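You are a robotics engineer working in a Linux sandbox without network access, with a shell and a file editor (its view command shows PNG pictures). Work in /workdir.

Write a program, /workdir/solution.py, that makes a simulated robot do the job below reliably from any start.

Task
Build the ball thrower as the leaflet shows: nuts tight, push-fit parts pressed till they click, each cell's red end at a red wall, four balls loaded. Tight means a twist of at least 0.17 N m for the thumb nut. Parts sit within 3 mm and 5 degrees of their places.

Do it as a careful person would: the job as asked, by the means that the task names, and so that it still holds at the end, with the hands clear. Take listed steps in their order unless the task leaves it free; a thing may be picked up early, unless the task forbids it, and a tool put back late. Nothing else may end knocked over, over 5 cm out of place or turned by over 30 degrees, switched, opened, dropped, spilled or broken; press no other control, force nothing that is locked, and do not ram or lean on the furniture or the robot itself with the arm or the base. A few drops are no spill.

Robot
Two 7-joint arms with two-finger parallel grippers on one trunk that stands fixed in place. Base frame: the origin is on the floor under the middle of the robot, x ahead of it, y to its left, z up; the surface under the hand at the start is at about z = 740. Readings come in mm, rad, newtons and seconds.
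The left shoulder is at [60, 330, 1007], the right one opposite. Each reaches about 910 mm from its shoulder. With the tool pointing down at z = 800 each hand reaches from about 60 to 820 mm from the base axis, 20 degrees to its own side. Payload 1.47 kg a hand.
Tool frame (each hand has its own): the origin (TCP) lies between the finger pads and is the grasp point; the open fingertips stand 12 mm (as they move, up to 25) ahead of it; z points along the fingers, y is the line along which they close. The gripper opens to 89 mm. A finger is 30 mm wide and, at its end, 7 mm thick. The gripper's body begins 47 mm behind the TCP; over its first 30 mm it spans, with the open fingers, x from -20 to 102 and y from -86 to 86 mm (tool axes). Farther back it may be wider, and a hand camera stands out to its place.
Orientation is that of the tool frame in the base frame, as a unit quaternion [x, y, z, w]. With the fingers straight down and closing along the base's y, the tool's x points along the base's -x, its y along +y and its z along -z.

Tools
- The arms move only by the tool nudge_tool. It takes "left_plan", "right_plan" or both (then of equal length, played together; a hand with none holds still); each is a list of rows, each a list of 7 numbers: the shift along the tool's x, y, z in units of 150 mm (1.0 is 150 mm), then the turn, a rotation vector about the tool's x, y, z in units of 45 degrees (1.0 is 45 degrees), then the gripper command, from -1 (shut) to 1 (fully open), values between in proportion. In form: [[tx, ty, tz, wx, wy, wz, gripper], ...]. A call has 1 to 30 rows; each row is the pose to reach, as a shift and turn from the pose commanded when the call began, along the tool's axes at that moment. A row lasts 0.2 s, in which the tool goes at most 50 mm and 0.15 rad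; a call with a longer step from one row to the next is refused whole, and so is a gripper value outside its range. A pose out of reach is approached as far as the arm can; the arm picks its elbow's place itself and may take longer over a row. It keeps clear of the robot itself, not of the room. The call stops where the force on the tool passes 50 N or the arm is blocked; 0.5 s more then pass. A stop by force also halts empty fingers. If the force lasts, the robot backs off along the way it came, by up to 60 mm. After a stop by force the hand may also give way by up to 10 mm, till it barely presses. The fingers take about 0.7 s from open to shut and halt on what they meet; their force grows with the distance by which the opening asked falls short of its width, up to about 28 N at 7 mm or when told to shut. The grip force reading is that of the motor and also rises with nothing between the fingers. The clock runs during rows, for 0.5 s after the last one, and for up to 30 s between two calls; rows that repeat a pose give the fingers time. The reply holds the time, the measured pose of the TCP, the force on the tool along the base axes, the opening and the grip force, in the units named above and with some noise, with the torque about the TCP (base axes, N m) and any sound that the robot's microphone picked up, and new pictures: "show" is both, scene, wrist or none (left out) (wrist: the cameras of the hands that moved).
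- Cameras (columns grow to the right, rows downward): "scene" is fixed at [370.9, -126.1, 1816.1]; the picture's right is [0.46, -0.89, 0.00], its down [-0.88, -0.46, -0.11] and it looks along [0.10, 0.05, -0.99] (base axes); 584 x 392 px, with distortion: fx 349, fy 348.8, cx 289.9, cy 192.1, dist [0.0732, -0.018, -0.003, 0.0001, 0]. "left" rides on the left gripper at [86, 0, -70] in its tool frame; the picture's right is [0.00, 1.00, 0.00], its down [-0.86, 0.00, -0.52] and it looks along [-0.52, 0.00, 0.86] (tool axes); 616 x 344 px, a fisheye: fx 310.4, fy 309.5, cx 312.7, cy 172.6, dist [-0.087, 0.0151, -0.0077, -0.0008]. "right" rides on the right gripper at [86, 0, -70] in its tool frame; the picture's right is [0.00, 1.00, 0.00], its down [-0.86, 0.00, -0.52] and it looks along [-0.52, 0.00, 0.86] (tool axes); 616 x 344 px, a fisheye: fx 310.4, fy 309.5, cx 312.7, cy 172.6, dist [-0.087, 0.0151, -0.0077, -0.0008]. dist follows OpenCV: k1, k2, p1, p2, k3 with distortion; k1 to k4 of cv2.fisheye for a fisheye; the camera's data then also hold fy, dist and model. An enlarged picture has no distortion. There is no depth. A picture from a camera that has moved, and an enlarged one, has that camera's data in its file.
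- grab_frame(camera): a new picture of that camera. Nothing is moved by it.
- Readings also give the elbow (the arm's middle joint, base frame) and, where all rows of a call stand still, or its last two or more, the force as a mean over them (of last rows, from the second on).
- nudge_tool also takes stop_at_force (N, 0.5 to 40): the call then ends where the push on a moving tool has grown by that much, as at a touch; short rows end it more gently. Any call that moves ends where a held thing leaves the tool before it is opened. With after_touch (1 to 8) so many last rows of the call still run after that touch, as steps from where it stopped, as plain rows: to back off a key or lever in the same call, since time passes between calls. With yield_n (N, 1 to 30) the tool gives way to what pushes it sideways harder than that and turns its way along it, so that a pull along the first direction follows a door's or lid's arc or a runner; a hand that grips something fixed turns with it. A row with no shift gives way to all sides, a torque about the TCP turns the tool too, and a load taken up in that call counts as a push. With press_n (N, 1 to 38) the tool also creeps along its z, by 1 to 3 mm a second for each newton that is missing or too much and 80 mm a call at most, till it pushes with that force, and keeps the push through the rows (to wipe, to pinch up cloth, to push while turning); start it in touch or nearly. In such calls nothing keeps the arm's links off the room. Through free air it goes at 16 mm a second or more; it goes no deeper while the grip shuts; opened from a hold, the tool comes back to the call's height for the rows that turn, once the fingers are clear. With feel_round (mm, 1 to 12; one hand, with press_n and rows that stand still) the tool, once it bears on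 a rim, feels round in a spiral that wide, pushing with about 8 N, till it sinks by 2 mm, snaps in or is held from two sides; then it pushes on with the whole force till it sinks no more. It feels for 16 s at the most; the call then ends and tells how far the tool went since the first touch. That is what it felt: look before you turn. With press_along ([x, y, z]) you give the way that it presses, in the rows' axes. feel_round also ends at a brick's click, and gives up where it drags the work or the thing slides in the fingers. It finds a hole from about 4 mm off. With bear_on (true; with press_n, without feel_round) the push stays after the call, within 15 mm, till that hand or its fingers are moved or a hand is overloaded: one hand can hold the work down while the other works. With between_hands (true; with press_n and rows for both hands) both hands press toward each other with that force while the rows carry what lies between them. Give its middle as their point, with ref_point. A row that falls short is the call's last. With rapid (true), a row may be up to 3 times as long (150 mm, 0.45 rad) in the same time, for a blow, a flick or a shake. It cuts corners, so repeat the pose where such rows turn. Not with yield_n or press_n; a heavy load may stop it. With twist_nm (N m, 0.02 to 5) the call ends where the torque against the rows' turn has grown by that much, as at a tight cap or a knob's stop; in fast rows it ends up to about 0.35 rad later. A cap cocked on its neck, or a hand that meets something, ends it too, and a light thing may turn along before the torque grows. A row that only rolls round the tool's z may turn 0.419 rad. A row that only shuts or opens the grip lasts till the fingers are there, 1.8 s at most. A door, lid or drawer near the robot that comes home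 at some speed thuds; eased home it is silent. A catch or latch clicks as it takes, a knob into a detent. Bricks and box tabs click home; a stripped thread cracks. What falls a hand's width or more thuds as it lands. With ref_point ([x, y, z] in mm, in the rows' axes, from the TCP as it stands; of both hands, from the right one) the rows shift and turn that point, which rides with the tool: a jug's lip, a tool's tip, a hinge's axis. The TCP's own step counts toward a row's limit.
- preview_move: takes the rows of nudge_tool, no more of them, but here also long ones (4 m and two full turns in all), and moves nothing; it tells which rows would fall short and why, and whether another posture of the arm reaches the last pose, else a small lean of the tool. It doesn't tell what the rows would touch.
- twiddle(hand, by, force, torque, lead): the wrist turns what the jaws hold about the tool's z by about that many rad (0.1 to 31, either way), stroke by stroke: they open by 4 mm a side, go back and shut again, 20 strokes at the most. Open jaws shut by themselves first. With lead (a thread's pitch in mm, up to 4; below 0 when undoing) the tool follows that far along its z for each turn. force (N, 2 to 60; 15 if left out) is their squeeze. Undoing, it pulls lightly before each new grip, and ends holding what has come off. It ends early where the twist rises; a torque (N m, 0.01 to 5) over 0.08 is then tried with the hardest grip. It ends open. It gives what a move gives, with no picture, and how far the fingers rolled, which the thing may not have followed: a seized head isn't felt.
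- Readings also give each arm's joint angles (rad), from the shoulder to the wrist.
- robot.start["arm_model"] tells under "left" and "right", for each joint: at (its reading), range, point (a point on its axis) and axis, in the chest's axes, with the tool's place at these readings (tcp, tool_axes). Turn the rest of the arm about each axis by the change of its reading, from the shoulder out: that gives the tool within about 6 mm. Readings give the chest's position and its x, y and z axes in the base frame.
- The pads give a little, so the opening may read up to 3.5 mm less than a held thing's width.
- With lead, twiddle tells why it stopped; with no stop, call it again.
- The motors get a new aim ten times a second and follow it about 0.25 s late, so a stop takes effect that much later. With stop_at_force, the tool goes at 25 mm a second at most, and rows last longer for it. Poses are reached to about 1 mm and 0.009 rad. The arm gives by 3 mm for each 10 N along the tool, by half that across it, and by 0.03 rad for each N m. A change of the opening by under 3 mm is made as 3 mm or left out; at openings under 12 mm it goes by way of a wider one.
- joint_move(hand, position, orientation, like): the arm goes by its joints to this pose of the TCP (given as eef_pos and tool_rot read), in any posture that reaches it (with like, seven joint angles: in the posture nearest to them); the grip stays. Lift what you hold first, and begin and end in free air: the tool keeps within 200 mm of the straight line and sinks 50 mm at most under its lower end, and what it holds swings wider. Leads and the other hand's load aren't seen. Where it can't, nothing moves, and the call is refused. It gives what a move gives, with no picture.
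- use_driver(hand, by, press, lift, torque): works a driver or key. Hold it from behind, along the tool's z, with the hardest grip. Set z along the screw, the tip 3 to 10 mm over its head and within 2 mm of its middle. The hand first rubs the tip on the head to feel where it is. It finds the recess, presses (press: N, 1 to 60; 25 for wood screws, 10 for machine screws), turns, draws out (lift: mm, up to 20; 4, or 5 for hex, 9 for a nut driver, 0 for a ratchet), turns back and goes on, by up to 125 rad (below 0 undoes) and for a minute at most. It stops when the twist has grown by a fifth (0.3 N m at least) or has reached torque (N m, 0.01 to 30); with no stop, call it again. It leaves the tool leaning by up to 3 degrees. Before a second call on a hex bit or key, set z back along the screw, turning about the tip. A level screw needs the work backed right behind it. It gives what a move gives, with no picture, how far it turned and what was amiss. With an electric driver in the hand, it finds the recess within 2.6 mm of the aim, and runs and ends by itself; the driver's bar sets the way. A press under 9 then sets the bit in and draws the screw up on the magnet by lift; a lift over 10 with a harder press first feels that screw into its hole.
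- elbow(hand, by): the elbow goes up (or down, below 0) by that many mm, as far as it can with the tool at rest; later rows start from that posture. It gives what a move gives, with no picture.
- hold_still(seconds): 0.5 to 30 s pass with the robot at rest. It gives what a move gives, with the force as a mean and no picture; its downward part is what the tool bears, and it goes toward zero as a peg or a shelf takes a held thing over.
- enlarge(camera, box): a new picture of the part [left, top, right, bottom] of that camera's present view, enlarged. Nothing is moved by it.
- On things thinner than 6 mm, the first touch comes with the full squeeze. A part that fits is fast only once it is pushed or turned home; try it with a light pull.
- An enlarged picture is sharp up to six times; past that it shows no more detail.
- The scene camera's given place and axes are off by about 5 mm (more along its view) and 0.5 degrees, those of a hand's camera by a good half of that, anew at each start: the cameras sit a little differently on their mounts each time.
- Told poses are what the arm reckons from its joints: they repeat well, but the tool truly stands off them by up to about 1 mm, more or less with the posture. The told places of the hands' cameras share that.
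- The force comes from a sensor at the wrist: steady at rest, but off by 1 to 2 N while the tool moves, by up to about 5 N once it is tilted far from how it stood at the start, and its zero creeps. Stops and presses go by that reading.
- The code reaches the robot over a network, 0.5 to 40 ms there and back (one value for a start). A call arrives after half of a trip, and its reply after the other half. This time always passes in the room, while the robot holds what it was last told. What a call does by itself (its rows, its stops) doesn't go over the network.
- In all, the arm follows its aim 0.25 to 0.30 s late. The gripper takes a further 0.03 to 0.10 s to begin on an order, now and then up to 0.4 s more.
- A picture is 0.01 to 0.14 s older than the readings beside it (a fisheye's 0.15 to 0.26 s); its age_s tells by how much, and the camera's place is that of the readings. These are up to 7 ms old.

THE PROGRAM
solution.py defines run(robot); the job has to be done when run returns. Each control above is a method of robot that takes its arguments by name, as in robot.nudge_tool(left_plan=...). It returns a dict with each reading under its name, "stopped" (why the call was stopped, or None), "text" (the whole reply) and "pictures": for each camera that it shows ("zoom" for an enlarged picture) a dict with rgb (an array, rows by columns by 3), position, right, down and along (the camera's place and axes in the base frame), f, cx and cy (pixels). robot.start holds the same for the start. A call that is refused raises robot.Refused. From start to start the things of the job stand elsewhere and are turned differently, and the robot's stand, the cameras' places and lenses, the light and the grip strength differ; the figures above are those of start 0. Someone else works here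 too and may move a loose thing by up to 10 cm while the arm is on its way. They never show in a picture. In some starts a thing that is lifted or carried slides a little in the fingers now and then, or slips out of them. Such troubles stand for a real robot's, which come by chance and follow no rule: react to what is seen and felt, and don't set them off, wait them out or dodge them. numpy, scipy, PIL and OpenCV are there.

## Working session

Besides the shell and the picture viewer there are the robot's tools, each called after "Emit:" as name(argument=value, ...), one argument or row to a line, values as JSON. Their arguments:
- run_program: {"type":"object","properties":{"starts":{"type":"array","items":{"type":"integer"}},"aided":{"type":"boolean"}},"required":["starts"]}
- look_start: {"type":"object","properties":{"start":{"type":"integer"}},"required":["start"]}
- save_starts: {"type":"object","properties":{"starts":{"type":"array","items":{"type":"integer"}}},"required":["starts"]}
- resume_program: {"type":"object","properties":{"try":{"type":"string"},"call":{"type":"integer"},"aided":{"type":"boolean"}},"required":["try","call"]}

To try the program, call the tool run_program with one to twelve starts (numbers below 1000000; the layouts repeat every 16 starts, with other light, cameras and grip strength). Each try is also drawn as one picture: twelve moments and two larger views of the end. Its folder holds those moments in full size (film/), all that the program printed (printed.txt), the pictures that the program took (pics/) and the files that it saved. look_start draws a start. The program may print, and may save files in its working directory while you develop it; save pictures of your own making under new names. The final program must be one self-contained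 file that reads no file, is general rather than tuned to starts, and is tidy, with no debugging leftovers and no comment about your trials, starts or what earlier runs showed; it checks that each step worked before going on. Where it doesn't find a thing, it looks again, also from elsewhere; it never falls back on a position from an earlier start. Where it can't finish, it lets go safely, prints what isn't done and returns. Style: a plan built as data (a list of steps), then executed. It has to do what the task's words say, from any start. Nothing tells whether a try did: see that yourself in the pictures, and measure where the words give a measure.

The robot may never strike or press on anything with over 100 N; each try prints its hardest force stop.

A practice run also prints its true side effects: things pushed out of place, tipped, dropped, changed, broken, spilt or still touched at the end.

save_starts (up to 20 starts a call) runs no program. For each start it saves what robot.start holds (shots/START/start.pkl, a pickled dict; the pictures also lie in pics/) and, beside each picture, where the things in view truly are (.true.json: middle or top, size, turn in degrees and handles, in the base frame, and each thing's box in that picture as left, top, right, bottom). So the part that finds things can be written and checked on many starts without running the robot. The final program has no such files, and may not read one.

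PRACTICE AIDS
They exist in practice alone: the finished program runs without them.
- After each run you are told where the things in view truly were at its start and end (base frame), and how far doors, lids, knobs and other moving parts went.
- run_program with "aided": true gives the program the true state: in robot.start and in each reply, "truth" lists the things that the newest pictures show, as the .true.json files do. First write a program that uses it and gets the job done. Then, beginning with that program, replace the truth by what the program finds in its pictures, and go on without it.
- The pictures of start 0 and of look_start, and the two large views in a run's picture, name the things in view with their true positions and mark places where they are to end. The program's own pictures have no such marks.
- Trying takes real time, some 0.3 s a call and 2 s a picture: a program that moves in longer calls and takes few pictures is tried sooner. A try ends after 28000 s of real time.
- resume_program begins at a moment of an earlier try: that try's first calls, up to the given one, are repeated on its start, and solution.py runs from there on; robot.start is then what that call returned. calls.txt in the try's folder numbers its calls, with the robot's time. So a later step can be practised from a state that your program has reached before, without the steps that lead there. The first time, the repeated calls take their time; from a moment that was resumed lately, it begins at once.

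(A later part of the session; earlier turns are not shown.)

```bash
cd /workdir && cat src/60_work.py
```

```text
# ---------------------------------------------------------------- the work

@dataclass
class Load:
    """A part in a hand."""
    part: Thing
    grasp: Grasp
    pose: Pose            # in the tool's frame
    support: float = 0    # the share of its edges that showed when it was gripped

    @property
    def shape(self):
        """The part's shape as it looks in the fingers."""
        kind, share = self.part.kind, (self.grasp.arm.width + 0.7) / self.grasp.width
        return Squashed(kind.shape, self.pose.R[1], share) if kind in (WHEEL, BALL) else kind.shape


class Builder:
    def __init__(self, robot):
        readings = dict(robot.start)
        self.arms = [Arm(robot, side, readings) for side in ("left", "right")]
        self.bench = Bench()
        self.planner = Planner(self.bench, self.arms)
        self.load = None
        self.wary = False     # after a mishap the hands come down slowly, ready for a touch
        self.lookout = None   # the arm, and its pose in the base's frame, from which the balls are counted
        self.empty = None     # how green the balls' places looked from there before any was loaded

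    # ---- moving about

    def withdraw(self, arm):
        """Takes a hand to its gate, and sets the elbow upright."""
        if not arm.is_at(arm.rest) and (arm.aim.p[2] < arm.gate.p[2] - 40 or self.bench.those("fitted")):
            arm.move(*self.planner.route(arm, arm.gate))
        arm.swing(arm.gate)

    def park(self, arm):
        if not arm.is_at(arm.rest):
            self.withdraw(arm)
            arm.swing(arm.rest)

    def travel(self, arm, goal, opening=None):
        """Takes a hand to the goal, with the other one out of its way; with no opening given it carries the load."""
        self.park(self.arms[arm.sign > 0])
        if opening is None:
            arm.go(*self.planner.carry(arm, goal, self.load.part.kind.shape, self.load.pose), pace=18, rest=2)
            if not arm.holds(self.load.grasp.width):
                raise Trouble("it has slipped in the fingers")
        else:
            if arm.is_at(arm.rest) or abs(arm.angles[2]) > 0.45:
                self.withdraw(arm)
            arm.opening = min(opening, FULL_OPENING)
            way = self.planner.route(arm, goal)
            if self.wary and way[-2].gap(goal)[0] > 3:
                arm.go(*way[:-1])
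                arm.go(goal, pace=5, stop_at_force=6)
            else:
                arm.go(*way, rest=2)

    # ---- looking about

    def look_round(self, arm, tumbled):
        view = arm.look()
        if not arm.calibrated and arm.opening == FULL_OPENING:
            arm.calibrate(view)
        self.bench.note_mat(view)
        self.bench.forget_gone(view, arm.fingers)
        self.bench.discover(arm, view, tumbled)

    def search(self, places, tumbled, enough):
        """Looks at one place after another, each a point and the distance to see it from, till enough() is true."""
        eyes = []
        for point, distance in places:
            if enough():
                return
            try:
                arm, tool = self.planner.viewpoint(point, distance, [eye for at, eye in eyes if np.allclose(at, point)])
                eyes.append((point, tool(CAMERA.p)))
                self.travel(arm, tool, FULL_OPENING)
            except Trouble:
                continue
            self.look_round(arm, tumbled)

    def mat_points(self, xs, ys):
        return [self.bench.mat([*(self.bench.mat_size / 2 * (x, y)), 0]) for y in ys for x in xs]

    def survey(self):
        """Finds the mat, and on it the base and all the parts."""
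        bench = self.bench
        for arm in self.arms:
            arm.calibrate(arm.lens)
            bench.note_mat(arm.lens)
            self.withdraw(arm)
            bench.note_mat(arm.look())
        if bench.mat is None:
            raise DeadEnd("the mat is nowhere to be seen")
        places = [(point, 340) for point in self.mat_points((0, -0.6, 0.6), (0,))]
        places += [(point, 270) for point in self.mat_points((0.6, 0, -0.6), (-0.5, 0.5))]
        self.search(places, False, lambda: not bench.missing())

    def gauge(self, arm):
        """Touches the base between the motors' cups, which tells the mat's height, and sets the arm's camera right by it."""
        bench, spot, reach = self.bench, np.array([0, -50, DECK]), finger_reach(0) - 0.6
        tools = Pose.stack([Pose(bench.base.pose(spot) + (reach + 8) * Z, down(yaw)) for yaw in range(0, 360, 15)])
        _, tool = self.planner.stand(tools, 0, bench.solids(), [arm])
        self.travel(arm, tool.raised(25), 0)
        view = arm.look_at(bench.base.corners())
        bench.measure_base(view, spot, [arm.fingers])
        touched = arm.creep(tool, tool.raised(-16), force=3)
        level = arm.pose.p[2] - reach - DECK
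        arm.go(tool.raised(25), pace=15)
        if not touched or level > bench.level + 7:
            bench.base.state = "lost"
            raise Trouble("the fingertips did not meet the base's top")
        bench.set_level(level)
        shift = bench.measure_base(view, spot, [(hand_shape(0, False), tool.raised(25))])
        arm.mount, arm.level = view.told.inverse() * view.camera.shifted(shift), level
        bench.set_level(np.mean([each.level for each in self.arms if each.level]))

    def find(self, kind):
        """Makes sure that a loose thing of that kind is known: else looks all over the mat and round it."""
        def found():
            return self.bench.those("loose", kind=kind)

        places = [(point, 300) for point in self.mat_points((0, -0.6, 0.6), (0,)) * 2]
        places += [(point, 230) for point in self.mat_points((0.9, 0.45, 0, -0.45, -0.9), (-0.6, 0.6))]
        places += [(point, 280) for point in self.mat_points((1.3, 0.5, -0.5, -1.3), (-1.4,)) + self.mat_points((-1.3, 1.3), (0.5,))]
        self.search(places, True, found)
        if not found():
            raise DeadEnd(f"no {kind.name} is to be seen")

    # ---- taking and leaving parts

    def locate(self, arm, part):
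        """Measures a loose part from where the hand is."""
        bench, others = self.bench, [arm.fingers, *self.bench.solids(part)]
        view = arm.look_at(part.corners(10))
        seen = bench.measure(view, part.kind, part.pose, others)
        if not seen.sure:
            seen = bench.identify(view, part.kind, part.pose, rests(part.kind), others)
        if not seen.likely:
            part.state = "lost"
            raise Trouble(f"the {part.kind.name} is not where it was")
        part.pose, part.flat = part.kind.nearest(seen.pose, part.pose), seen.flat

    def pick(self, part, grasp):
        """Grips the part, unless it turns out to lie so differently that the grasp has to be chosen anew."""
        arm, kind, openings = grasp.arm, part.kind, (grasp.width, grasp.opening)
        tool, part.pose = grasp.source * grasp.hold, grasp.source
        lowest = tool(hand_shape(round(openings[1])).points)[:, 2].min()
        self.travel(arm, tool.raised(part.pose(kind.shape.points)[:, 2].max() + 15 - lowest), openings[1])
        self.look_round(arm, False)
        if part.state == "lost":
            raise Trouble(f"the {kind.name} is not where it was")
        if part.pose.gap(grasp.source)[0] > 20:
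            return False
        self.locate(arm, part)
        tool = part.pose * grasp.hold
        moved, turned = part.pose.gap(grasp.source)
        if moved > 6 or turned > 8 or self.planner.crowding(tool, openings, self.bench.obstacles(part)) == np.inf:
            return False
        arm.creep(tool.raised(arm.pose.p[2] - tool.p[2] - 5), tool, pace=5, force=6)
        if arm.pose.gap(tool)[0] > 3:
            raise Trouble(f"the fingers met something on their way to the {kind.name}")
        arm.grip(kind.shut)
        if not arm.holds(grasp.width):
            arm.grip(openings[1])
            raise Trouble(f"the fingers did not close on the {kind.name}")
        held = arm.pose.inverse() * part.pose
        held.p[1] = (held * grasp.hold).inverse()(held.p)[1]
        part.state, part.home, self.load = "held", False, Load(part, grasp, held)
        loose = 0.05 if part.flat else 1
        pose, self.load.support = fit(arm.look_at(part.corners(10)), self.load.shape, arm.pose * held,
                                      (1.5, 1.5, loose, loose, loose, 0.5), [arm.fingers, *self.bench.solids()])
        self.load.pose = arm.pose.inverse() * pose
        return True

    def drag(self, part):
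        """Draws a part that cannot be gripped where it lies a little way aside, with the fingertips on its top."""
        arm, tool, shift = self.planner.drag(part)
        part.missed.append(tool.raised(100))
        self.travel(arm, tool.raised(20), 0)
        if arm.creep(tool.raised(5), tool.raised(-5), pace=2, force=3):
            arm.creep(arm.pose.shifted(shift), force=6)
        arm.move(arm.aim.raised(35), pace=15, rest=2)
        part.state = "lost"
        raise Trouble(f"the {part.kind.name} could not be gripped where it lay")

    def check_load(self, view):
        """Measures how the part sits in the fingers; it may have slid since it was gripped."""
        load, arm = self.load, self.load.grasp.arm
        guess, others = arm.pose * load.pose, [arm.fingers, *self.bench.solids()]
        pose, support = fit(view, load.shape, guess, (1.5, 1, 0.05, 0.3, 0.05, 0.4), others, axes=arm.pose.R)
        if pose.gap(guess)[0] > 0.6 or support < 0.8 * load.support:
            slid, better = fit(view, load.shape, guess, (3, 1, 4, 0.5, 5, 0.5), others, 8, arm.pose.R)
            pose = slid if better > support + 0.03 else pose
        load.part.pose, load.pose = pose, arm.pose.inverse() * pose

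    def release(self):
        """Opens the fingers and lifts them clear."""
        load, arm = self.load, self.load.grasp.arm
        arm.grip(load.grasp.width + 8)
        load.part.state, load.part.pose, self.load = "loose", arm.pose * load.pose, None
        arm.move(arm.aim.raised(35), pace=15, rest=2)

    def lay_down(self, target):
        load, arm = self.load, self.load.grasp.arm
        self.travel(arm, target.raised(20) * load.pose.inverse())
        self.check_load(arm.look_at((arm.pose * load.pose)(load.part.kind.shape.corners(15))))
        arm.creep(target.raised(12) * load.pose.inverse(), target.raised(-6) * load.pose.inverse(), force=3)
        self.release()

    # ---- fitting parts

    def look_at_seat(self, arm, part, step):
        """A picture of the part and of the base round its seat, in which the base is measured anew."""
        around = self.bench.base.pose(np.add(step.place, 50 * np.array([X, Y, -X, -Y])) * (1, 1, 0) + DECK * Z)
        view = arm.look_at(np.vstack([part.corners(10), around]))
        self.bench.measure_base(view, np.array(step.place), [arm.fingers, part.solid], part)
        return view

    def tuck_in(self, arm, step, seat, goal):
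        """Sets one end of a cell in first and slides it to its wall, so that the other end clears the other wall."""
        def tilted(along, back, height=step.entry - 5):
            return goal.changed(np.r_[height * Z - back * along, np.cross(Z, along) * np.radians(9)], seat.p + 32 * along - 5 * Z)

        along = min((seat.R[:, 2], -seat.R[:, 2]), key=lambda along: arm.strain(tilted(along, 0)))
        arm.creep(tilted(along, 3, step.entry + 3))
        arm.creep(tilted(along, 3), force=3)
        arm.creep(tilted(along, -4), pace=0.5, force=2)
        goal = goal.shifted(((arm.pose.p - tilted(along, 0).p) @ along - 0.4) * along)
        arm.creep(goal.raised(step.entry - 5), pace=1)
        return goal

    def insert(self, arm, step, seat, feel):
        """Lowers the held part into its seat, feeling that far round if it stands on a rim. Tells whether it went in."""
        goal = seat * self.load.pose.inverse()

        def height():
            return arm.pose.p[2] - goal.p[2]

        def outside():
            return height() > step.inside and not arm.clicked

        if step.kind is CELL:
            goal = self.tuck_in(arm, step, seat, goal)
            arm.creep(goal.raised(-2), pace=2)
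        elif not arm.creep(goal.raised(step.entry + 6), goal.raised(step.entry + 3)):
            arm.creep(goal.raised(step.entry + 1.5), goal.raised(-2), pace=3 if step.entry > 20 else 2)
        if height() > step.entry + 3:
            return False
        while outside():
            before = height()
            arm.press(7)
            if height() > before - 1:
                break
            if outside():
                arm.creep(arm.pose.raised(-2 - height()))
        if outside():
            arm.press(22 if step.finish == "push" else 10, feel)
        if step.finish == "push" and not outside() and not arm.clicked:
            arm.press(22)
        went_in = not outside()
        arm.press(1)
        return went_in

    def fit_load(self, step):
        """Carries the held part to its seat, sets it in and lets go."""
        load, arm, part = self.load, self.load.grasp.arm, self.load.part
        for feel in (2, 3.5, 5):
            seat = part.kind.nearest(self.bench.base.pose * step.handover, load.grasp.target)
            self.travel(arm, seat.raised(step.entry + 9) * load.pose.inverse())
            part.pose = arm.pose * load.pose
            self.check_load(self.look_at_seat(arm, part, step))
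            seat, arm.clicked = part.kind.nearest(self.bench.base.pose * step.handover, part.pose), False
            if step.fall:
                return self.drop_in(step, seat)
            if self.insert(arm, step, seat, feel):
                break
            arm.go(arm.pose.raised(step.entry + 9 - (arm.pose * load.pose).p[2] + seat.p[2]), pace=5)
        else:
            self.bench.base.state = "lost"
            raise Trouble("it would not go in")
        self.release()
        part.home = arm.clicked or step.finish == "rest"
        self.inspect(arm, part, step)

    def inspect(self, arm, part, step):
        """Checks that the part is in its seat, if need be from other sides. Returns its height over its place."""
        bench, kind, eyes = self.bench, part.kind, []
        guess = bench.base.pose.inverse() * kind.nearest(bench.base.pose * step.seat, part.pose)
        guess = guess.raised(np.clip(bench.misfit(part, step)[1], 0, step.inside))
        for _ in range(3):
            if eyes:
                arm, tool = self.planner.viewpoint(part.middle, 170, eyes)
                self.travel(arm, tool, FULL_OPENING)
            view, others = self.look_at_seat(arm, part, step), [arm.fingers, *bench.solids(part)]
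            eyes.append(view.camera.p)
            pose, support = fit(view, kind.shape, bench.base.pose * guess, (0.5, 0.5, 3, 1, 1, 1), others, 6)
            seen = Sighting(kind, pose, False, support, *agreement(view, kind.shape, pose, others))
            if seen.likely:
                part.state, part.pose, part.flat = "loose", pose, False
                if bench.seated(step) is part:
                    return bench.misfit(part, step)[1]
        part.state, part.home = "loose" if seen.likely else "lost", False
        raise Trouble("it is not in its seat")

    def press_home(self, part):
        """Presses a part that sits in its seat with the fingertips, till it clicks or sinks no more."""
        arm, tool = self.planner.fingertips(part)
        self.travel(arm, tool.raised(25), part.step.top[2])
        self.inspect(arm, part, part.step)
        _, tool = self.planner.fingertips(part, [arm])
        self.travel(arm, tool.raised(8), part.step.top[2])
        arm.clicked = False
        if not arm.creep(tool.raised(4), tool.raised(-5), pace=2):
            raise Trouble("the fingertips did not meet it")
        for force in (30, 37):
            if not arm.clicked:
                arm.press(force)
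        arm.press(1)
        arm.move(arm.aim.raised(35), pace=15, rest=2)
        part.home = self.inspect(arm, part, part.step) < (3 if arm.clicked else 1.5)

    def screw_home(self, part):
        """Turns a nut down its stud stroke by stroke, and then till it is tight."""
        grip, step = NUT.grips[0], part.step

        def gripping(yaw):
            return Pose(part.pose(grip.point) + (finger_reach(grip.width) - 5) * Z, down(yaw))

        arm, tool = self.planner.stand(Pose.stack([gripping(yaw) for yaw in range(0, 360, 15)]), grip.width + 9,
                                       self.bench.solids(part))
        self.travel(arm, tool.raised(20), grip.width + 9)
        for _ in range(16):
            arm.roll(arm.roll_room()[0])
            arm.play([arm.aim] * 2)
            tool = arm.pose
            height = self.inspect(arm, part, step)
            if arm.pose.gap(tool)[0] > 5:
                return
            arm.creep(gripping(lean_and_yaw(tool.R)[1]), pace=5, force=6)
            arm.grip(0)
            if not arm.holds(grip.width):
                arm.grip(grip.width + 9)
                raise Trouble("the fingers did not close on it")
            stroke = arm.roll_room()[1]
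            if arm.roll(stroke, sink=stroke / (2 * np.pi) + 0.5 * (height > 5.5), twist_nm=0.25)["stopped"]:
                arm.play([arm.aim] * 3)
                for _ in range(8):
                    if -arm.twist < TIGHT and arm.roll_room()[1] > 0:
                        arm.roll(0.08, pace=0.03)
            tight = -arm.twist >= TIGHT
            arm.grip(grip.width + 9)
            if tight:
                arm.move(arm.aim.raised(30), pace=15, rest=2)
                part.home = self.inspect(arm, part, step) < 2
                return
        raise Trouble("it does not come tight")

    # ---- loading the balls

    def look_at_tube(self):
        """How green each ball's place looks from the front."""
        bench, base = self.bench, self.bench.base.pose
        if self.lookout is None:
            arm, tool = self.planner.viewpoint(base((0, 6, 135)), 220, along=base.R @ (0, 0.77, -0.64))
            self.lookout = arm, base.inverse() * tool
        arm, tool = self.lookout
        self.travel(arm, base * tool, FULL_OPENING)
        view, others = arm.look(), [arm.fingers, *bench.solids(*bench.those("fitted", kind=BALL))]
        return {step: greenness(view, base(step.place), others) for step in PLAN if step.fall}

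    def count_balls(self):
        """Takes a lost ball as loaded for each of the places that has turned greener since it was empty."""
        for step, green in self.look_at_tube().items():
            lost = self.bench.those("lost", kind=BALL)
            if lost and green > self.empty[step] + 0.09 and not self.done(step):
                ball = lost[0]
                ball.state, ball.pose, ball.step, ball.home = "fitted", self.bench.base.pose * step.seat, step, True

    def drop_in(self, step, handover):
        """Lets the held ball fall into the funnel."""
        ball = self.load.part
        self.load.grasp.arm.creep(handover * self.load.pose.inverse())
        self.release()
        ball.state = "lost"
        self.count_balls()
        if not self.done(step):
            raise Trouble("it is not to be seen in the thrower")

    # ---- the plan

    def let_go(self):
        """Puts back what is still in a hand, and lifts the hands clear."""
        load = self.load
        if load:
            arm = load.grasp.arm
            try:
                if arm.holds(load.grasp.width):
                    self.lay_down(load.grasp.source)
            finally:
                if self.load and not arm.holds(load.grasp.width):
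                    load.part.state, load.part.pose, self.load = "lost", arm.pose * load.pose, None
        for arm in self.arms:
            if arm.aim.p[2] < self.bench.level + 150:
                arm.move(arm.aim.raised(35), pace=15)

    def recover(self):
        """After a mishap: frees the hand, and looks for what has gone round where it was last."""
        self.let_go()
        for thing in self.bench.those("lost"):
            if thing.pose:
                spot = np.r_[thing.middle[:2], self.bench.level]
                self.search([(spot, 250), (spot, 320)], True, lambda: thing.kind not in self.bench.missing())
        if self.empty and BALL in self.bench.missing():
            self.count_balls()

    def bring(self, step, patient):
        """Brings a part for the step to its seat, or else a stage nearer to it."""
        part, grasp, direct = self.planner.next_move(step, patient)
        if not grasp.arm or len(part.missed) % 5 == 4:
            self.drag(part)
        try:
            if self.pick(part, grasp):
                self.fit_load(step) if direct else self.lay_down(grasp.target)
                part.missed.clear()
        except Trouble:
            if part.state != "lost" and (self.load is None or grasp.arm.holds(grasp.width)):
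                part.missed.append(grasp.source * grasp.hold)
            if part.state == "loose":
                part.state = "lost"
            raise

    def advance(self, step, patient):
        """Does the next thing that the step needs."""
        self.find(BASE)
        for arm in self.arms[::-1]:
            if arm.level is None:
                self.gauge(arm)
        if step.fall and self.empty is None:
            self.empty = self.look_at_tube()
        part = self.bench.seated(step)
        if part is None:
            self.find(step.kind)
            self.bring(step, patient)
        elif step.finish == "screw":
            self.screw_home(part)
        elif step.top:
            self.press_home(part)
        else:
            part.home = True

    def done(self, step):
        return any(part.step is step and part.home for part in self.bench.those("fitted"))

    def carry_out(self, step):
        mishap = self.wary = False
        for attempt in range(24):
            try:
                if mishap:
                    self.recover()
                if self.done(step):
                    break
                mishap = False
                self.advance(step, patient=attempt % 8 < 6)
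            except Trouble as trouble:
                print(f"{step.name}: {trouble}")
                mishap = self.wary = True
        if not self.done(step):
            raise DeadEnd(f"giving up on the {step.name}")
        part = self.bench.seated(step)
        part.pose = part.kind.nearest(self.bench.base.pose * step.seat, part.pose)

    def build(self, plan):
        try:
            self.survey()
            for step in plan:
                self.carry_out(step)
        except (Trouble, DeadEnd) as trouble:
            print(trouble)
        for tidy in (self.let_go, *(functools.partial(self.park, arm) for arm in self.arms)):
            try:
                tidy()
            except Trouble as trouble:
                print(trouble)
        undone = [step.name for step in plan if not self.done(step)]
        print("Not done: " + ", ".join(undone) if undone else "The thrower is built and loaded.")


def run(robot):
    Builder(robot).build(PLAN)
```

```bash
cd /workdir && cat dev/t36.py; cat src/27_kinds.py
```

```text
exec(open('/workdir/dev/t21.py').read())
ims=[]
for f in sorted(glob.glob('/workdir/runs/0[23]*/log.txt')):
    run=f.split('/')[-2]; k=0
    if not os.path.exists(f'/workdir/runs/{run}/state12.pk'): continue
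    try: be,S=bench_of(run,12)
    except Exception as e: continue
    for l in open(f):
        m=re.match(r' +#(\d+) (located|identify) knob (?:at )?\[([^\]]*)\](?: up \[([^\]]*)\])?',l)
        if not m: continue
        n=int(m[1])
        try: v=getv(run,n)
        except Exception: continue
        ray=v.camera.R@np.r_[(v.size/2-v.centre)/v.focal,1]; p=v.camera.p+ray*(be.level+8.5-v.camera.p[2])/ray[2]
        if abs(p[2]-be.level-8.5)>1: continue
        s=be.best_of(v,KNOB,[Pose(p-8.5*Z),Pose(p-8.5*Z)*KNOB.reversal],[v.fingers])
        pose=s.pose
        sight=unit(v.camera.p-pose(KNOB.shape.middle))@pose.R[:,2]
        under=pose if sight<0 else pose*KNOB.reversal
        out=KNOB.shape.spokes(4); px=v.project(under(3.8*out)); nm=unit(v.project(under(3.9*out))-px)
        plain=edges_across(v,px,nm,v.scale(pose.p),1.2,1)[1][:,0]
        print(run,n,m[2],f'up {pose.R[2,2]:.0f} sup {s.support:.2f} sight {sight:.2f} scale {v.scale(pose.p):.1f} plain q25 {np.quantile(plain,.25):.2f} med {np.median(plain):.2f} mean {plain.mean():.2f}',flush=True)
@dataclass(frozen=True)
class Grip:
    """The pads close on the point along one of the part's axes, width apart; their tips pass it by one of depths."""
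    width: float
    point: tuple
    depths: tuple
    axis: str = "y"


@dataclass(eq=False)
class Kind:
    """A kind of part. Its first grip is the one to fit it with; the others serve to shift it or stand it up."""
    name: str
    shape: Shape
    colour: int
    usual: float               # the share of its edges that a good picture bears out
    grips: tuple = ()
    period: float = 0          # the turn about its z after which it looks the same; 0 if it is round
    reversible: bool = False   # whether it looks the same upside down
    shut: float = 0            # the opening asked of the fingers to grip it; a full squeeze would crack a hollow ball

    @property
    def upright(self):
        """How it is turned in the thrower, against the base."""
        return turn(Y, 90) if self is CELL else np.eye(3)

    @property
    def coloured(self):
        """The middle of the skin that has its main colour."""
        return self.shape.points[self.shape.colours == self.colour].mean(0)

    def tilt(self, R):
        """How far that turn tips it from how it is in the thrower (degrees)."""
        tilt = abs(angle_between(R[2], Z) - angle_between(self.upright[2], Z))
        return 0.0 if self is BALL else min(tilt, 180 - tilt) if self.reversible else tilt

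    def likenesses(self, pose):
        """The poses in which it looks as it does at this one; of a round part, those in which its y is about level."""
        spins = np.arange(0, 360, self.period or 15)
        if not self.period and abs(pose.R[2, 2]) < 0.99:
            spins = spins + np.degrees(np.arctan2(pose.R[2, 1], pose.R[2, 0]))
        poses = [pose * Pose(R=turn(Z, spin)) for spin in spins]
        poses = [each for each in poses if self.period or abs(each.R[2, 1]) < 0.25]
        return poses + [each * self.reversal for each in poses if self.reversible]

    @property
    def reversal(self):
        return Pose(2 * self.shape.middle * Z, turn(X, 180))

    def nearest(self, pose, other):
        """Of the poses in which it looks as it does at pose, the one nearest to the other."""
        if self.reversible and pose.R[:, 2] @ other.R[:, 2] < 0:
            pose = pose * self.reversal
        R = pose.R.T @ other.R
        spin = np.degrees(np.arctan2(R[1, 0] - R[0, 1], R[0, 0] + R[1, 1]))
        return pose * Pose(R=R if self is BALL else turn(Z, spin - wrap(spin, self.period) if self.period else spin))


PEGS = pegs_shape()
BASE = Kind("base", base_shape(), WOOD, 0.52, period=360)
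PLATE = Kind("clamp plate", plate_shape(), WHITE, 0.7,
             (Grip(42, (0, 0, 2.5), (7, 4, 1.2)), Grip(42, (25, 0, 2.5), (4, 1.2)), Grip(42, (60, 0, 2.5), (4, 1.2))), 180, True)
FEEDER = Kind("feeder", feeder_shape(), ORANGE, 0.6,
              (Grip(54, (0, 0, 91), (10, 6)), Grip(54, (0, 0, 91), (10, 6), "x"), Grip(50, (0, 3, 60), (10, 0), "x"),
               Grip(30, (0, 0, 18), (10, 3)), Grip(30, (0, 0, 18), (10, 3), "x")), 360)
TUBE = Kind("tube", tube_shape(), BLUE, 0.68,
            (Grip(58, (0, 0, 117.5), (14, 10, 6)), Grip(47, (0, 0, 75), (10, 6)), Grip(47, (0, 0, 50), (10, 6)),
             Grip(47, (0, 0, 25), (10, 6))))
WHEEL = Kind("flywheel", wheel_shape(), YELLOW, 0.5,
             (Grip(56, (0, 0, 10.8), (7.5, 4, 1, -3)), Grip(21.6, (0, 0, 10.8), (-6, -14), "z")), reversible=True)
BALL = Kind("ball", ball_shape(), LIME, 0.7, (Grip(40, (0, 0, 0), (8, 5)),), shut=30)
CELL = Kind("cell", cell_shape(), TEAL, 0.7,
            (Grip(18.3, (0, 0, 0), (6, 3, 1.5)), Grip(18.3, (0, 0, 15), (6, 3)), Grip(18.3, (0, 0, -15), (6, 3)),
             Grip(18.3, (0, 0, 30), (6, 3)), Grip(18.3, (0, 0, -30), (6, 3)), Grip(64.2, (0, 0, 0), (5, 1), "z")))
BOARD = Kind("control board", board_shape(), RED, 0.5, (Grip(30, (0, 0, 9), (2,)), Grip(46, (0, 0, 9), (6, 3), "x"),
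                                                        Grip(30, (0, 0, 9), (6, -4))), 360)
MOTOR = Kind("motor", motor_shape(), YELLOW, 0.52,
             (Grip(24, (0, 0, 22), (8, 5, 2)), Grip(24, (0, 0, 10), (5, 2)), Grip(11, (0, 0, 44), (6, 3)),
              Grip(67, (0, 0, 33.5), (6, 3), "z")))
SERVO = Kind("servo", servo_shape(), BLUE, 0.55,
             (Grip(12, (-2, 0, 21), (3.5, 1)), Grip(12, (0, 0, 13), (5, 1, -3)), Grip(32, (0, 0, 17), (5, 1, -3), "x"),
              Grip(23, (0, 0, 6), (2, -2), "x"), Grip(30.7, (-5.5, 0, 15.3), (4, 1), "z")), 360)
NUT = Kind("thumb nut", nut_shape(), RED, 0.65,
           (Grip(25, (0, 0, 9.7), (6, 3, 1, -1)), Grip(14.75, (0, 0, 7.4), (5, 0), "z")))
KNOB = Kind("knob", knob_shape(), WHITE, 0.5,
            (Grip(19.1, (0, 0, 11), (6, 3, 0)), Grip(19.1, (0, 0, 7), (3, 0, -2)), Grip(17, (0, 0, 8.5), (5, 1), "z")))
SPACER = Kind("spacer", spacer_shape(), DARK, 0.66,
              (Grip(15, (0, 0, 22), (10, 5, 2)), Grip(15, (0, 0, 15.6), (5, 2)), Grip(15, (0, 0, 29), (5, 2)),
               Grip(31.2, (0, 0, 15.6), (5, 1), "z")), reversible=True)
KINDS = (BASE, PLATE, FEEDER, TUBE, WHEEL, BALL, CELL, BOARD, MOTOR, SERVO, NUT, KNOB, SPACER)  # the largest first


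# ---------------------------------------------------------------- the leaflet

@dataclass(eq=False)
class Step:
    """One part to fit, and its place on the base."""
    name: str
    kind: Kind
    place: tuple
    finish: str          # how it gets home: it rests, is screwed, is pushed in the grip, is pressed by the fingertips, or drops
    entry: float = 0     # how far over its place it first meets its seat
    inside: float = 15   # below this height it has found its way in
    top: tuple = ()      # where fingertips can press on it: x and z from its place, and how far apart they are
    fall: float = 0      # how far over its place it is let go

    @property
    def seat(self):
        return Pose(self.place, self.kind.upright)

    @property
    def handover(self):
        return self.seat.raised(self.fall)


TIGHT = 0.28   # N m, with some to spare over what the thumb nuts need

PLAN = [
    Step("left motor", MOTOR, (-47.5, -50, DECK), "rest", 12, 3),
    Step("right motor", MOTOR, (47.5, -50, DECK), "rest", 12, 3),
    Step("left spacer", SPACER, (-96, -50, DECK), "rest", 47, 3),
    Step("right spacer", SPACER, (96, -50, DECK), "rest", 47, 3),
    Step("clamp plate", PLATE, (0, -50, 49), "rest", 36, 2.5),
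    Step("left thumb nut", NUT, (-96, -50, 54), "screw", 11, 8.3),
    Step("right thumb nut", NUT, (96, -50, 54), "screw", 11, 8.3),
    Step("left flywheel", WHEEL, (-47.5, -50, 67), "push", 18, 8, (0, 21.6, 36)),
    Step("right flywheel", WHEEL, (47.5, -50, 67), "push", 18, 8, (0, 21.6, 36)),
    Step("front cell", CELL, (-78, 16, 29), "push", 17, 7.5, (0, 9.2, 0)),
    Step("back cell", CELL, (-78, 56, 29), "push", 17, 7.5, (0, 9.2, 0)),
    Step("control board", BOARD, (78, 38, DECK), "push", 6, 3.5, (10, 30.4, 0)),
    Step("knob", KNOB, (88, 38, 36.5), "push", 12, 6, (0, 17, 0)),
    Step("servo", SERVO, (0, 61.5, 44.8), "push", 7.5, 4, (-2, 30.7, 0)),
    Step("feeder", FEEDER, (0, 6, DECK), "press", 9, 5, (0, 99.4, 43)),
    Step("tube", TUBE, (0, 6, 107.9), "press", 10, 6, (0, 119.5, 46)),
    Step("first ball", BALL, (0, 6, 77), "drop", fall=162),
    Step("second ball", BALL, (0, 6, 117), "drop", fall=122),
    Step("third ball", BALL, (0, 6, 157), "drop", fall=82),
    Step("fourth ball", BALL, (0, 6, 197), "drop", fall=42),
]
```

```bash
cd /workdir && cat src/00_head.py src/10_geometry.py src/30_view.py src/32_fit.py
```

```text
"""Builds the ball thrower as its leaflet shows."""
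import functools
import itertools
from dataclasses import dataclass, field

import cv2
import numpy as np
from scipy.spatial.transform import Rotation


# ---------------------------------------------------------------- geometry

X, Y, Z = np.eye(3)


def unit(v):
    return v / (np.linalg.norm(v, axis=-1, keepdims=True) + 1e-12)


def dot(a, b):
    return (a * b).sum(-1)


def turn(axis, degrees):
    return Rotation.from_rotvec(np.asarray(axis, float) * np.radians(degrees)).as_matrix()


def angle_between(a, b):
    return np.degrees(np.arccos(np.clip(dot(unit(a), unit(b)), -1, 1)))


def wrap(degrees, period=360.0):
    return (degrees + period / 2) % period - period / 2


class Pose:
    """A frame, or an array of frames: its origin p (mm) and its axes, the columns of R."""

    def __init__(self, p=(0, 0, 0), R=np.eye(3)):
        self.p, self.R = np.array(p, float), np.array(R, float)

    @staticmethod
    def stack(poses):
        return Pose([pose.p for pose in poses], [pose.R for pose in poses])

    def __getitem__(self, index):
        return Pose(self.p[index], self.R[index])

    def __mul__(self, other):
        return Pose((self.R @ other.p[..., None])[..., 0] + self.p, self.R @ other.R)

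    def __call__(self, points):
        return np.asarray(points, float) @ self.R.T + self.p

    def inverse(self):
        return Pose(-self.R.T @ self.p, self.R.T)

    def shifted(self, by):
        return Pose(self.p + by, self.R)

    def raised(self, by):
        return self.shifted(by * Z)

    def changed(self, six, about):
        """Shifted by six[:3] and turned by six[3:] (rad) about a point, in the outer axes."""
        R = cv2.Rodrigues(np.asarray(six[3:], float))[0]
        return Pose(R @ (self.p - about) + about + six[:3], R @ self.R)

    def blend(self, other, share):
        spin = Rotation.from_matrix(self.R.T @ other.R).as_rotvec()
        return Pose(self.p + share * (other.p - self.p), self.R @ Rotation.from_rotvec(share * spin).as_matrix())

    def gap(self, other):
        """The distance (mm) and the angle (degrees) to another frame."""
        cosine = (np.trace(self.R.T @ other.R) - 1) / 2
        return float(np.linalg.norm(self.p - other.p)), float(np.degrees(np.arccos(np.clip(cosine, -1, 1))))

    @property
    def heading(self):
        return float(np.degrees(np.arctan2(self.R[1, 0], self.R[0, 0])))

    def each(self, points):
        """The points as each of an array of frames carries them."""
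        return self.p[..., None, :] + points @ np.swapaxes(self.R, -1, -2)


def in_steps(corners, mm, degrees):
    """An array of the poses from the first corner to the last, on straight lines and so far apart at the most."""
    legs = [Pose.stack(corners[:1])]
    for a, b in zip(corners, corners[1:]):
        count = int(0.999 * max(np.divide(a.gap(b), (mm, degrees)))) + 1
        legs.append(a.blend(b, np.arange(1, count + 1)[:, None] / count))
    return Pose(np.vstack([leg.p for leg in legs]), np.vstack([leg.R for leg in legs]))


# ---------------------------------------------------------------- pictures

# Each colour against the mat's: the logs of red / green, of blue / green and of the brightness, with their spreads.
TINTS = {WOOD: ((0.45, -0.02, 0.55), (0.12, 0.1, 0.35)), GREY: ((0.31, 0.24, -0.15), (0.13, 0.11, 0.4)),
         DARK: ((0.25, 0.19, -0.95), (0.2, 0.13, 0.4)), WHITE: ((0.25, 0.22, 0.8), (0.11, 0.09, 0.35)),
         RED: ((1.1, 0.2, 0.3), (0.3, 0.15, 0.5)), ORANGE: ((0.93, -0.6, 0.4), (0.2, 0.22, 0.5)),
         YELLOW: ((0.38, -0.75, 0.3), (0.15, 0.3, 0.5)), LIME: ((-0.07, -0.5, 0.5), (0.13, 0.17, 0.4)),
         TEAL: ((-0.52, 0.27, 0.3), (0.2, 0.13, 0.45)), BLUE: ((-0.05, 0.85, 0.2), (0.28, 0.25, 0.55)),
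         MAT: ((0.0, 0.0, -0.1), (0.07, 0.06, 0.35))}


class View:
    """One picture and its camera; told is where the robot says that the camera was, mount corrects that."""

    def __init__(self, picture, mount=Pose(), mat=(-0.24, -0.2, 4.5)):
        self.rgb = np.ascontiguousarray(picture["rgb"])
        axes = np.stack([picture[k] for k in ("right", "down", "along")], 1)
        self.told = Pose(picture["position"], Rotation.from_matrix(axes).as_matrix())
        self.camera = self.told * mount
        self.focal = np.array([picture["f"], picture.get("fy", picture["f"])], float)
        self.centre = np.array([picture["cx"], picture["cy"]], float)
        self.model, self.dist = picture.get("model"), picture.get("dist")
        self.size = np.array(self.rgb.shape[1::-1])
        self.smooth = {}
        logs = np.log(self.blurred(0.7 if self.model else 1.5) + 8)
        self.tones = np.dstack([logs[..., 0] - logs[..., 1], logs[..., 2] - logs[..., 1], logs.max(-1)])
        self.mat, some = np.array(mat), self.tones[::4, ::4].reshape(-1, 3)
        for _ in range(4):
            green = np.linalg.norm(some[:, :2] - self.mat[:2], axis=1) < 0.13
            if green.mean() > 0.02:
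                self.mat = np.median(some[green], 0)

    def gains(self):
        """For each colour and pixel, from -1 to 1: whether the pixel has that colour rather than another."""
        tones = np.moveaxis(self.tones - np.float32(self.mat), -1, 0).copy()
        likely = np.zeros((MAT + 1, *tones.shape[1:]), np.float32)
        for colour, (means, spreads) in TINTS.items():
            likely[colour] = np.exp(-0.5 * sum(((tone - mean) / spread) ** 2 for tone, mean, spread in zip(tones, means, spreads)))
        rivals = likely.sum(0) - likely + 0.012
        for colour, kin in ((GREY, DARK), (DARK, GREY), (YELLOW, ORANGE), (ORANGE, YELLOW), (WHITE, GREY)):
            rivals[colour] -= 0.9 * likely[kin]
        gains = (likely - rivals) / (likely + rivals)
        gains[ANY] = -0.3 * gains[MAT]
        return gains

    def sample(self, maps, points, layer=0, outside=0):
        """The maps' values where these points appear."""
        pixels = self.project(points)
        u, v = np.moveaxis(np.clip(pixels + 0.5, 0, self.size - 1).astype(int), -1, 0)
        return np.where(self.within(pixels, 0), maps.reshape(-1, *self.size[::-1])[layer, v, u], outside)

    def edge_gaps(self):
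        """For each of twelve directions and each pixel, the distance to the nearest edge that faces that way."""
        across, downward = (cv2.Sobel(np.log(self.blurred(1.5) + 25), -1, *axis) for axis in ((1, 0), (0, 1)))
        edge = cv2.Canny(np.int16(1000 * across), np.int16(1000 * downward), 150, 300, L2gradient=True) > 0
        twice = np.arctan2(2 * dot(across, downward), dot(across, across) - dot(downward, downward))
        return np.array([cv2.distanceTransform(np.uint8(~edge | (np.cos(twice - k * np.pi / 6) < 0.85)), cv2.DIST_L2, 3)
                         for k in range(12)])

    def off_edges(self, points, tangents):
        """How far (px) these points appear from edges that run along their tangents."""
        along = self.project(points + tangents) - self.project(points)
        facing = np.round(np.arctan2(along[..., 0], -along[..., 1]) * 12 / np.pi).astype(int) % 12
        return self.sample(self.edge_gaps, points, facing, 100)

    def project(self, points, camera=None):
        camera = camera or self.camera
        q = (points - camera.p) @ camera.R
        if self.model == "fisheye":
            r = np.hypot(q[..., 0], q[..., 1]) + 1e-9
            t = np.arctan2(r, q[..., 2])
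            bent = t * np.polyval([*self.dist[::-1], 1], np.minimum(t, 1.15) ** 2)
            flat = q[..., :2] * (np.where(t < 1.15, bent, 50) / r)[..., None]
        else:
            flat = q[..., :2] / np.maximum(q[..., 2:], 1e-3)
            if self.model:
                flat = flat * np.polyval([self.dist[1], self.dist[0], 1], np.minimum((flat ** 2).sum(-1), 1.5))[..., None]
        return flat * self.focal + self.centre

    def within(self, pixels, margin=3):
        return ((pixels > margin) & (pixels < self.size - 1 - margin)).all(-1)

    def scale(self, point):
        """Pixels for a millimetre at that point."""
        return self.focal[0] / np.linalg.norm(point - self.camera.p)

    def blurred(self, sigma):
        sigma = max(0.7, round(sigma * 2) / 2)
        if sigma not in self.smooth:
            self.smooth[sigma] = cv2.GaussianBlur(self.rgb.astype(np.float32), (0, 0), sigma)
        return self.smooth[sigma]

    def steps(self, pixels, normals, reach, sigma):
        """Offsets along the normals (px), and how sharply the colour changes there."""
        pitch = max(0.5, sigma / 2)
        offsets = np.arange(-np.ceil(reach / pitch) - 2, np.ceil(reach / pitch) + 3) * pitch
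        profile = 0
        for aside in (-1.5 * sigma, 0, 1.5 * sigma):
            at = (pixels + aside * normals[:, ::-1] * [1, -1])[:, None] + offsets[:, None] * normals[:, None]
            profile = profile + cv2.remap(self.blurred(sigma), at.astype(np.float32), None, cv2.INTER_LINEAR,
                                          borderMode=cv2.BORDER_REPLICATE)
        change = (profile[:, 2:] - profile[:, :-2]) / (profile.mean(1, keepdims=True) + 75)
        return offsets[1:-1], np.linalg.norm(change, axis=-1) * max(sigma, 1) / (2 * pitch)


def edge_points(view, shape, pose, others, most=700):
    """The shape's edge points that the view can see (in the shape's frame), with their tangents."""
    points, tangents, seen = shape.outline(pose.inverse()(view.camera.p))
    index = np.flatnonzero(seen & view.within(view.project(pose(points)), 6))
    index = index[::len(index) // (2 * most) + 1]
    index = index[~hidden(pose(points[index]), view.camera.p, [(shape, pose), *others])]
    return points[index], tangents[index]


def edges_across(view, pixels, normals, scale, reach, keep):
    """The sharpest edges within reach along each normal: their offsets (mm) and how plain they are (0 to 1)."""
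    offsets, sharp = view.steps(pixels, normals, reach * scale, float(np.clip(0.2 * scale, 0.7, 2.0)))
    a, b, c = sharp[:, :-2], sharp[:, 1:-1], sharp[:, 2:]
    height = np.where((b >= a) & (b > c), b, 0)
    place = offsets[1:-1] + np.clip(0.5 * (a - c) / (a - 2 * b + c - 1e-9), -0.5, 0.5) * (offsets[1] - offsets[0])
    best = np.argsort(-height, 1)[:, :keep]
    height = np.take_along_axis(height, best, 1)
    plain = 0.7 * np.clip((height - 0.012) / 0.03, 0, 1) + 0.3 * np.clip((height - 0.04) / 0.1, 0, 1)
    return np.take_along_axis(place, best, 1) / scale, plain


def best_state(slopes, places, plain, state, reach):
    """Searches for the state (in units of the spread) that lays the most model edges on picture edges."""
    chance = np.random.default_rng(0)
    grid = np.arange(-reach - 1, reach + 1.01, 0.08)
    rows, tried = np.arange(len(slopes)), state[None]
    for blur, stride, children in ((0.9, 0.5 * reach, 1500), (0.8, 0.8, 40), (0.6, 0.6, 40), (0.45, 0.4, 40),
                                   (0.3, 0.25, 40), (0.25, 0.15, 40)):
        table = (plain[..., None] * np.exp(-0.5 * ((grid - places[..., None]) / blur) ** 2)).max(1)
        table[:, [0, -1]] = 0
        shape = np.linalg.cholesky(np.linalg.inv(np.eye(6) + 2 * slopes.T @ slopes / (len(slopes) * stride ** 2)))
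        steps = chance.standard_normal((children, len(tried), 6)) @ shape.T
        tried = np.vstack([tried, (tried + steps).reshape(-1, 6)])
        index = np.clip(((tried - state) @ slopes.T - grid[0]) / 0.08 + 0.5, 0, len(grid) - 1).astype(int)
        merit = table[rows, index].mean(1) - 0.006 * (tried ** 2).sum(1)
        tried = tried[np.argsort(-merit)[:16]]
    return tried[0]


def fit(view, shape, guess, spread, others=(), reach=4.0, axes=np.eye(3), start=None):
    """Fits a shape's edges to a picture. spread: the guess's likely error along (mm) and about (degrees) the axes.

    Returns the pose and the share of the edges that the picture bears out.
    """
    spread = np.r_[spread[:3], np.radians(spread[3:])]
    both, about = np.kron(np.eye(2), axes), guess(shape.middle)
    state, weights = np.zeros(6), np.zeros(1)
    if start is not None:
        state = both.T @ np.r_[start(shape.middle) - about, Rotation.from_matrix(start.R @ guess.R.T).as_rotvec()] / spread

    def posed(state):
        return guess.changed(both @ (state * spread), about)

    for wide in (reach, 0, 0) if reach < 2.5 else (reach, 1.5, 0, 0):
        pose = posed(state)
        points, tangents = edge_points(view, shape, pose, others, 250 if wide else 700)
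        if len(points) < 12:
            return pose, 0.0
        pixels, scale = view.project(pose(points)), view.scale(pose(points).mean(0))
        normals = unit(view.project(pose(points + 0.1 * tangents)) - pixels)[:, ::-1] * [1, -1]
        slopes = np.stack([((view.project(posed(state + nudge)(points)) - pixels) * normals).sum(1)
                           for nudge in 0.01 * np.eye(6)], 1) / (0.01 * scale)
        places, plain = edges_across(view, pixels, normals, scale, wide + 1, 6 if wide else 3)
        if wide:
            state = best_state(slopes, places, plain, state, wide)
            continue
        first, blur = state, max(0.17, 0.6 / scale)
        for _ in range(5):
            misses = places - (slopes @ (state - first))[:, None]
            merit = plain / (1 + (misses / blur) ** 2) ** 2
            weights, misses = merit.max(1), misses[np.arange(len(misses)), merit.argmax(1)]
            trust = weights / (0.25 * blur) ** 2 * min(1.0, 40 / (weights.sum() + 1e-9))
            state = state + np.linalg.solve(slopes.T @ (slopes * trust[:, None]) + np.eye(6),
                                            slopes.T @ (trust * misses) - state)
    return posed(state), float(weights.mean())
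```

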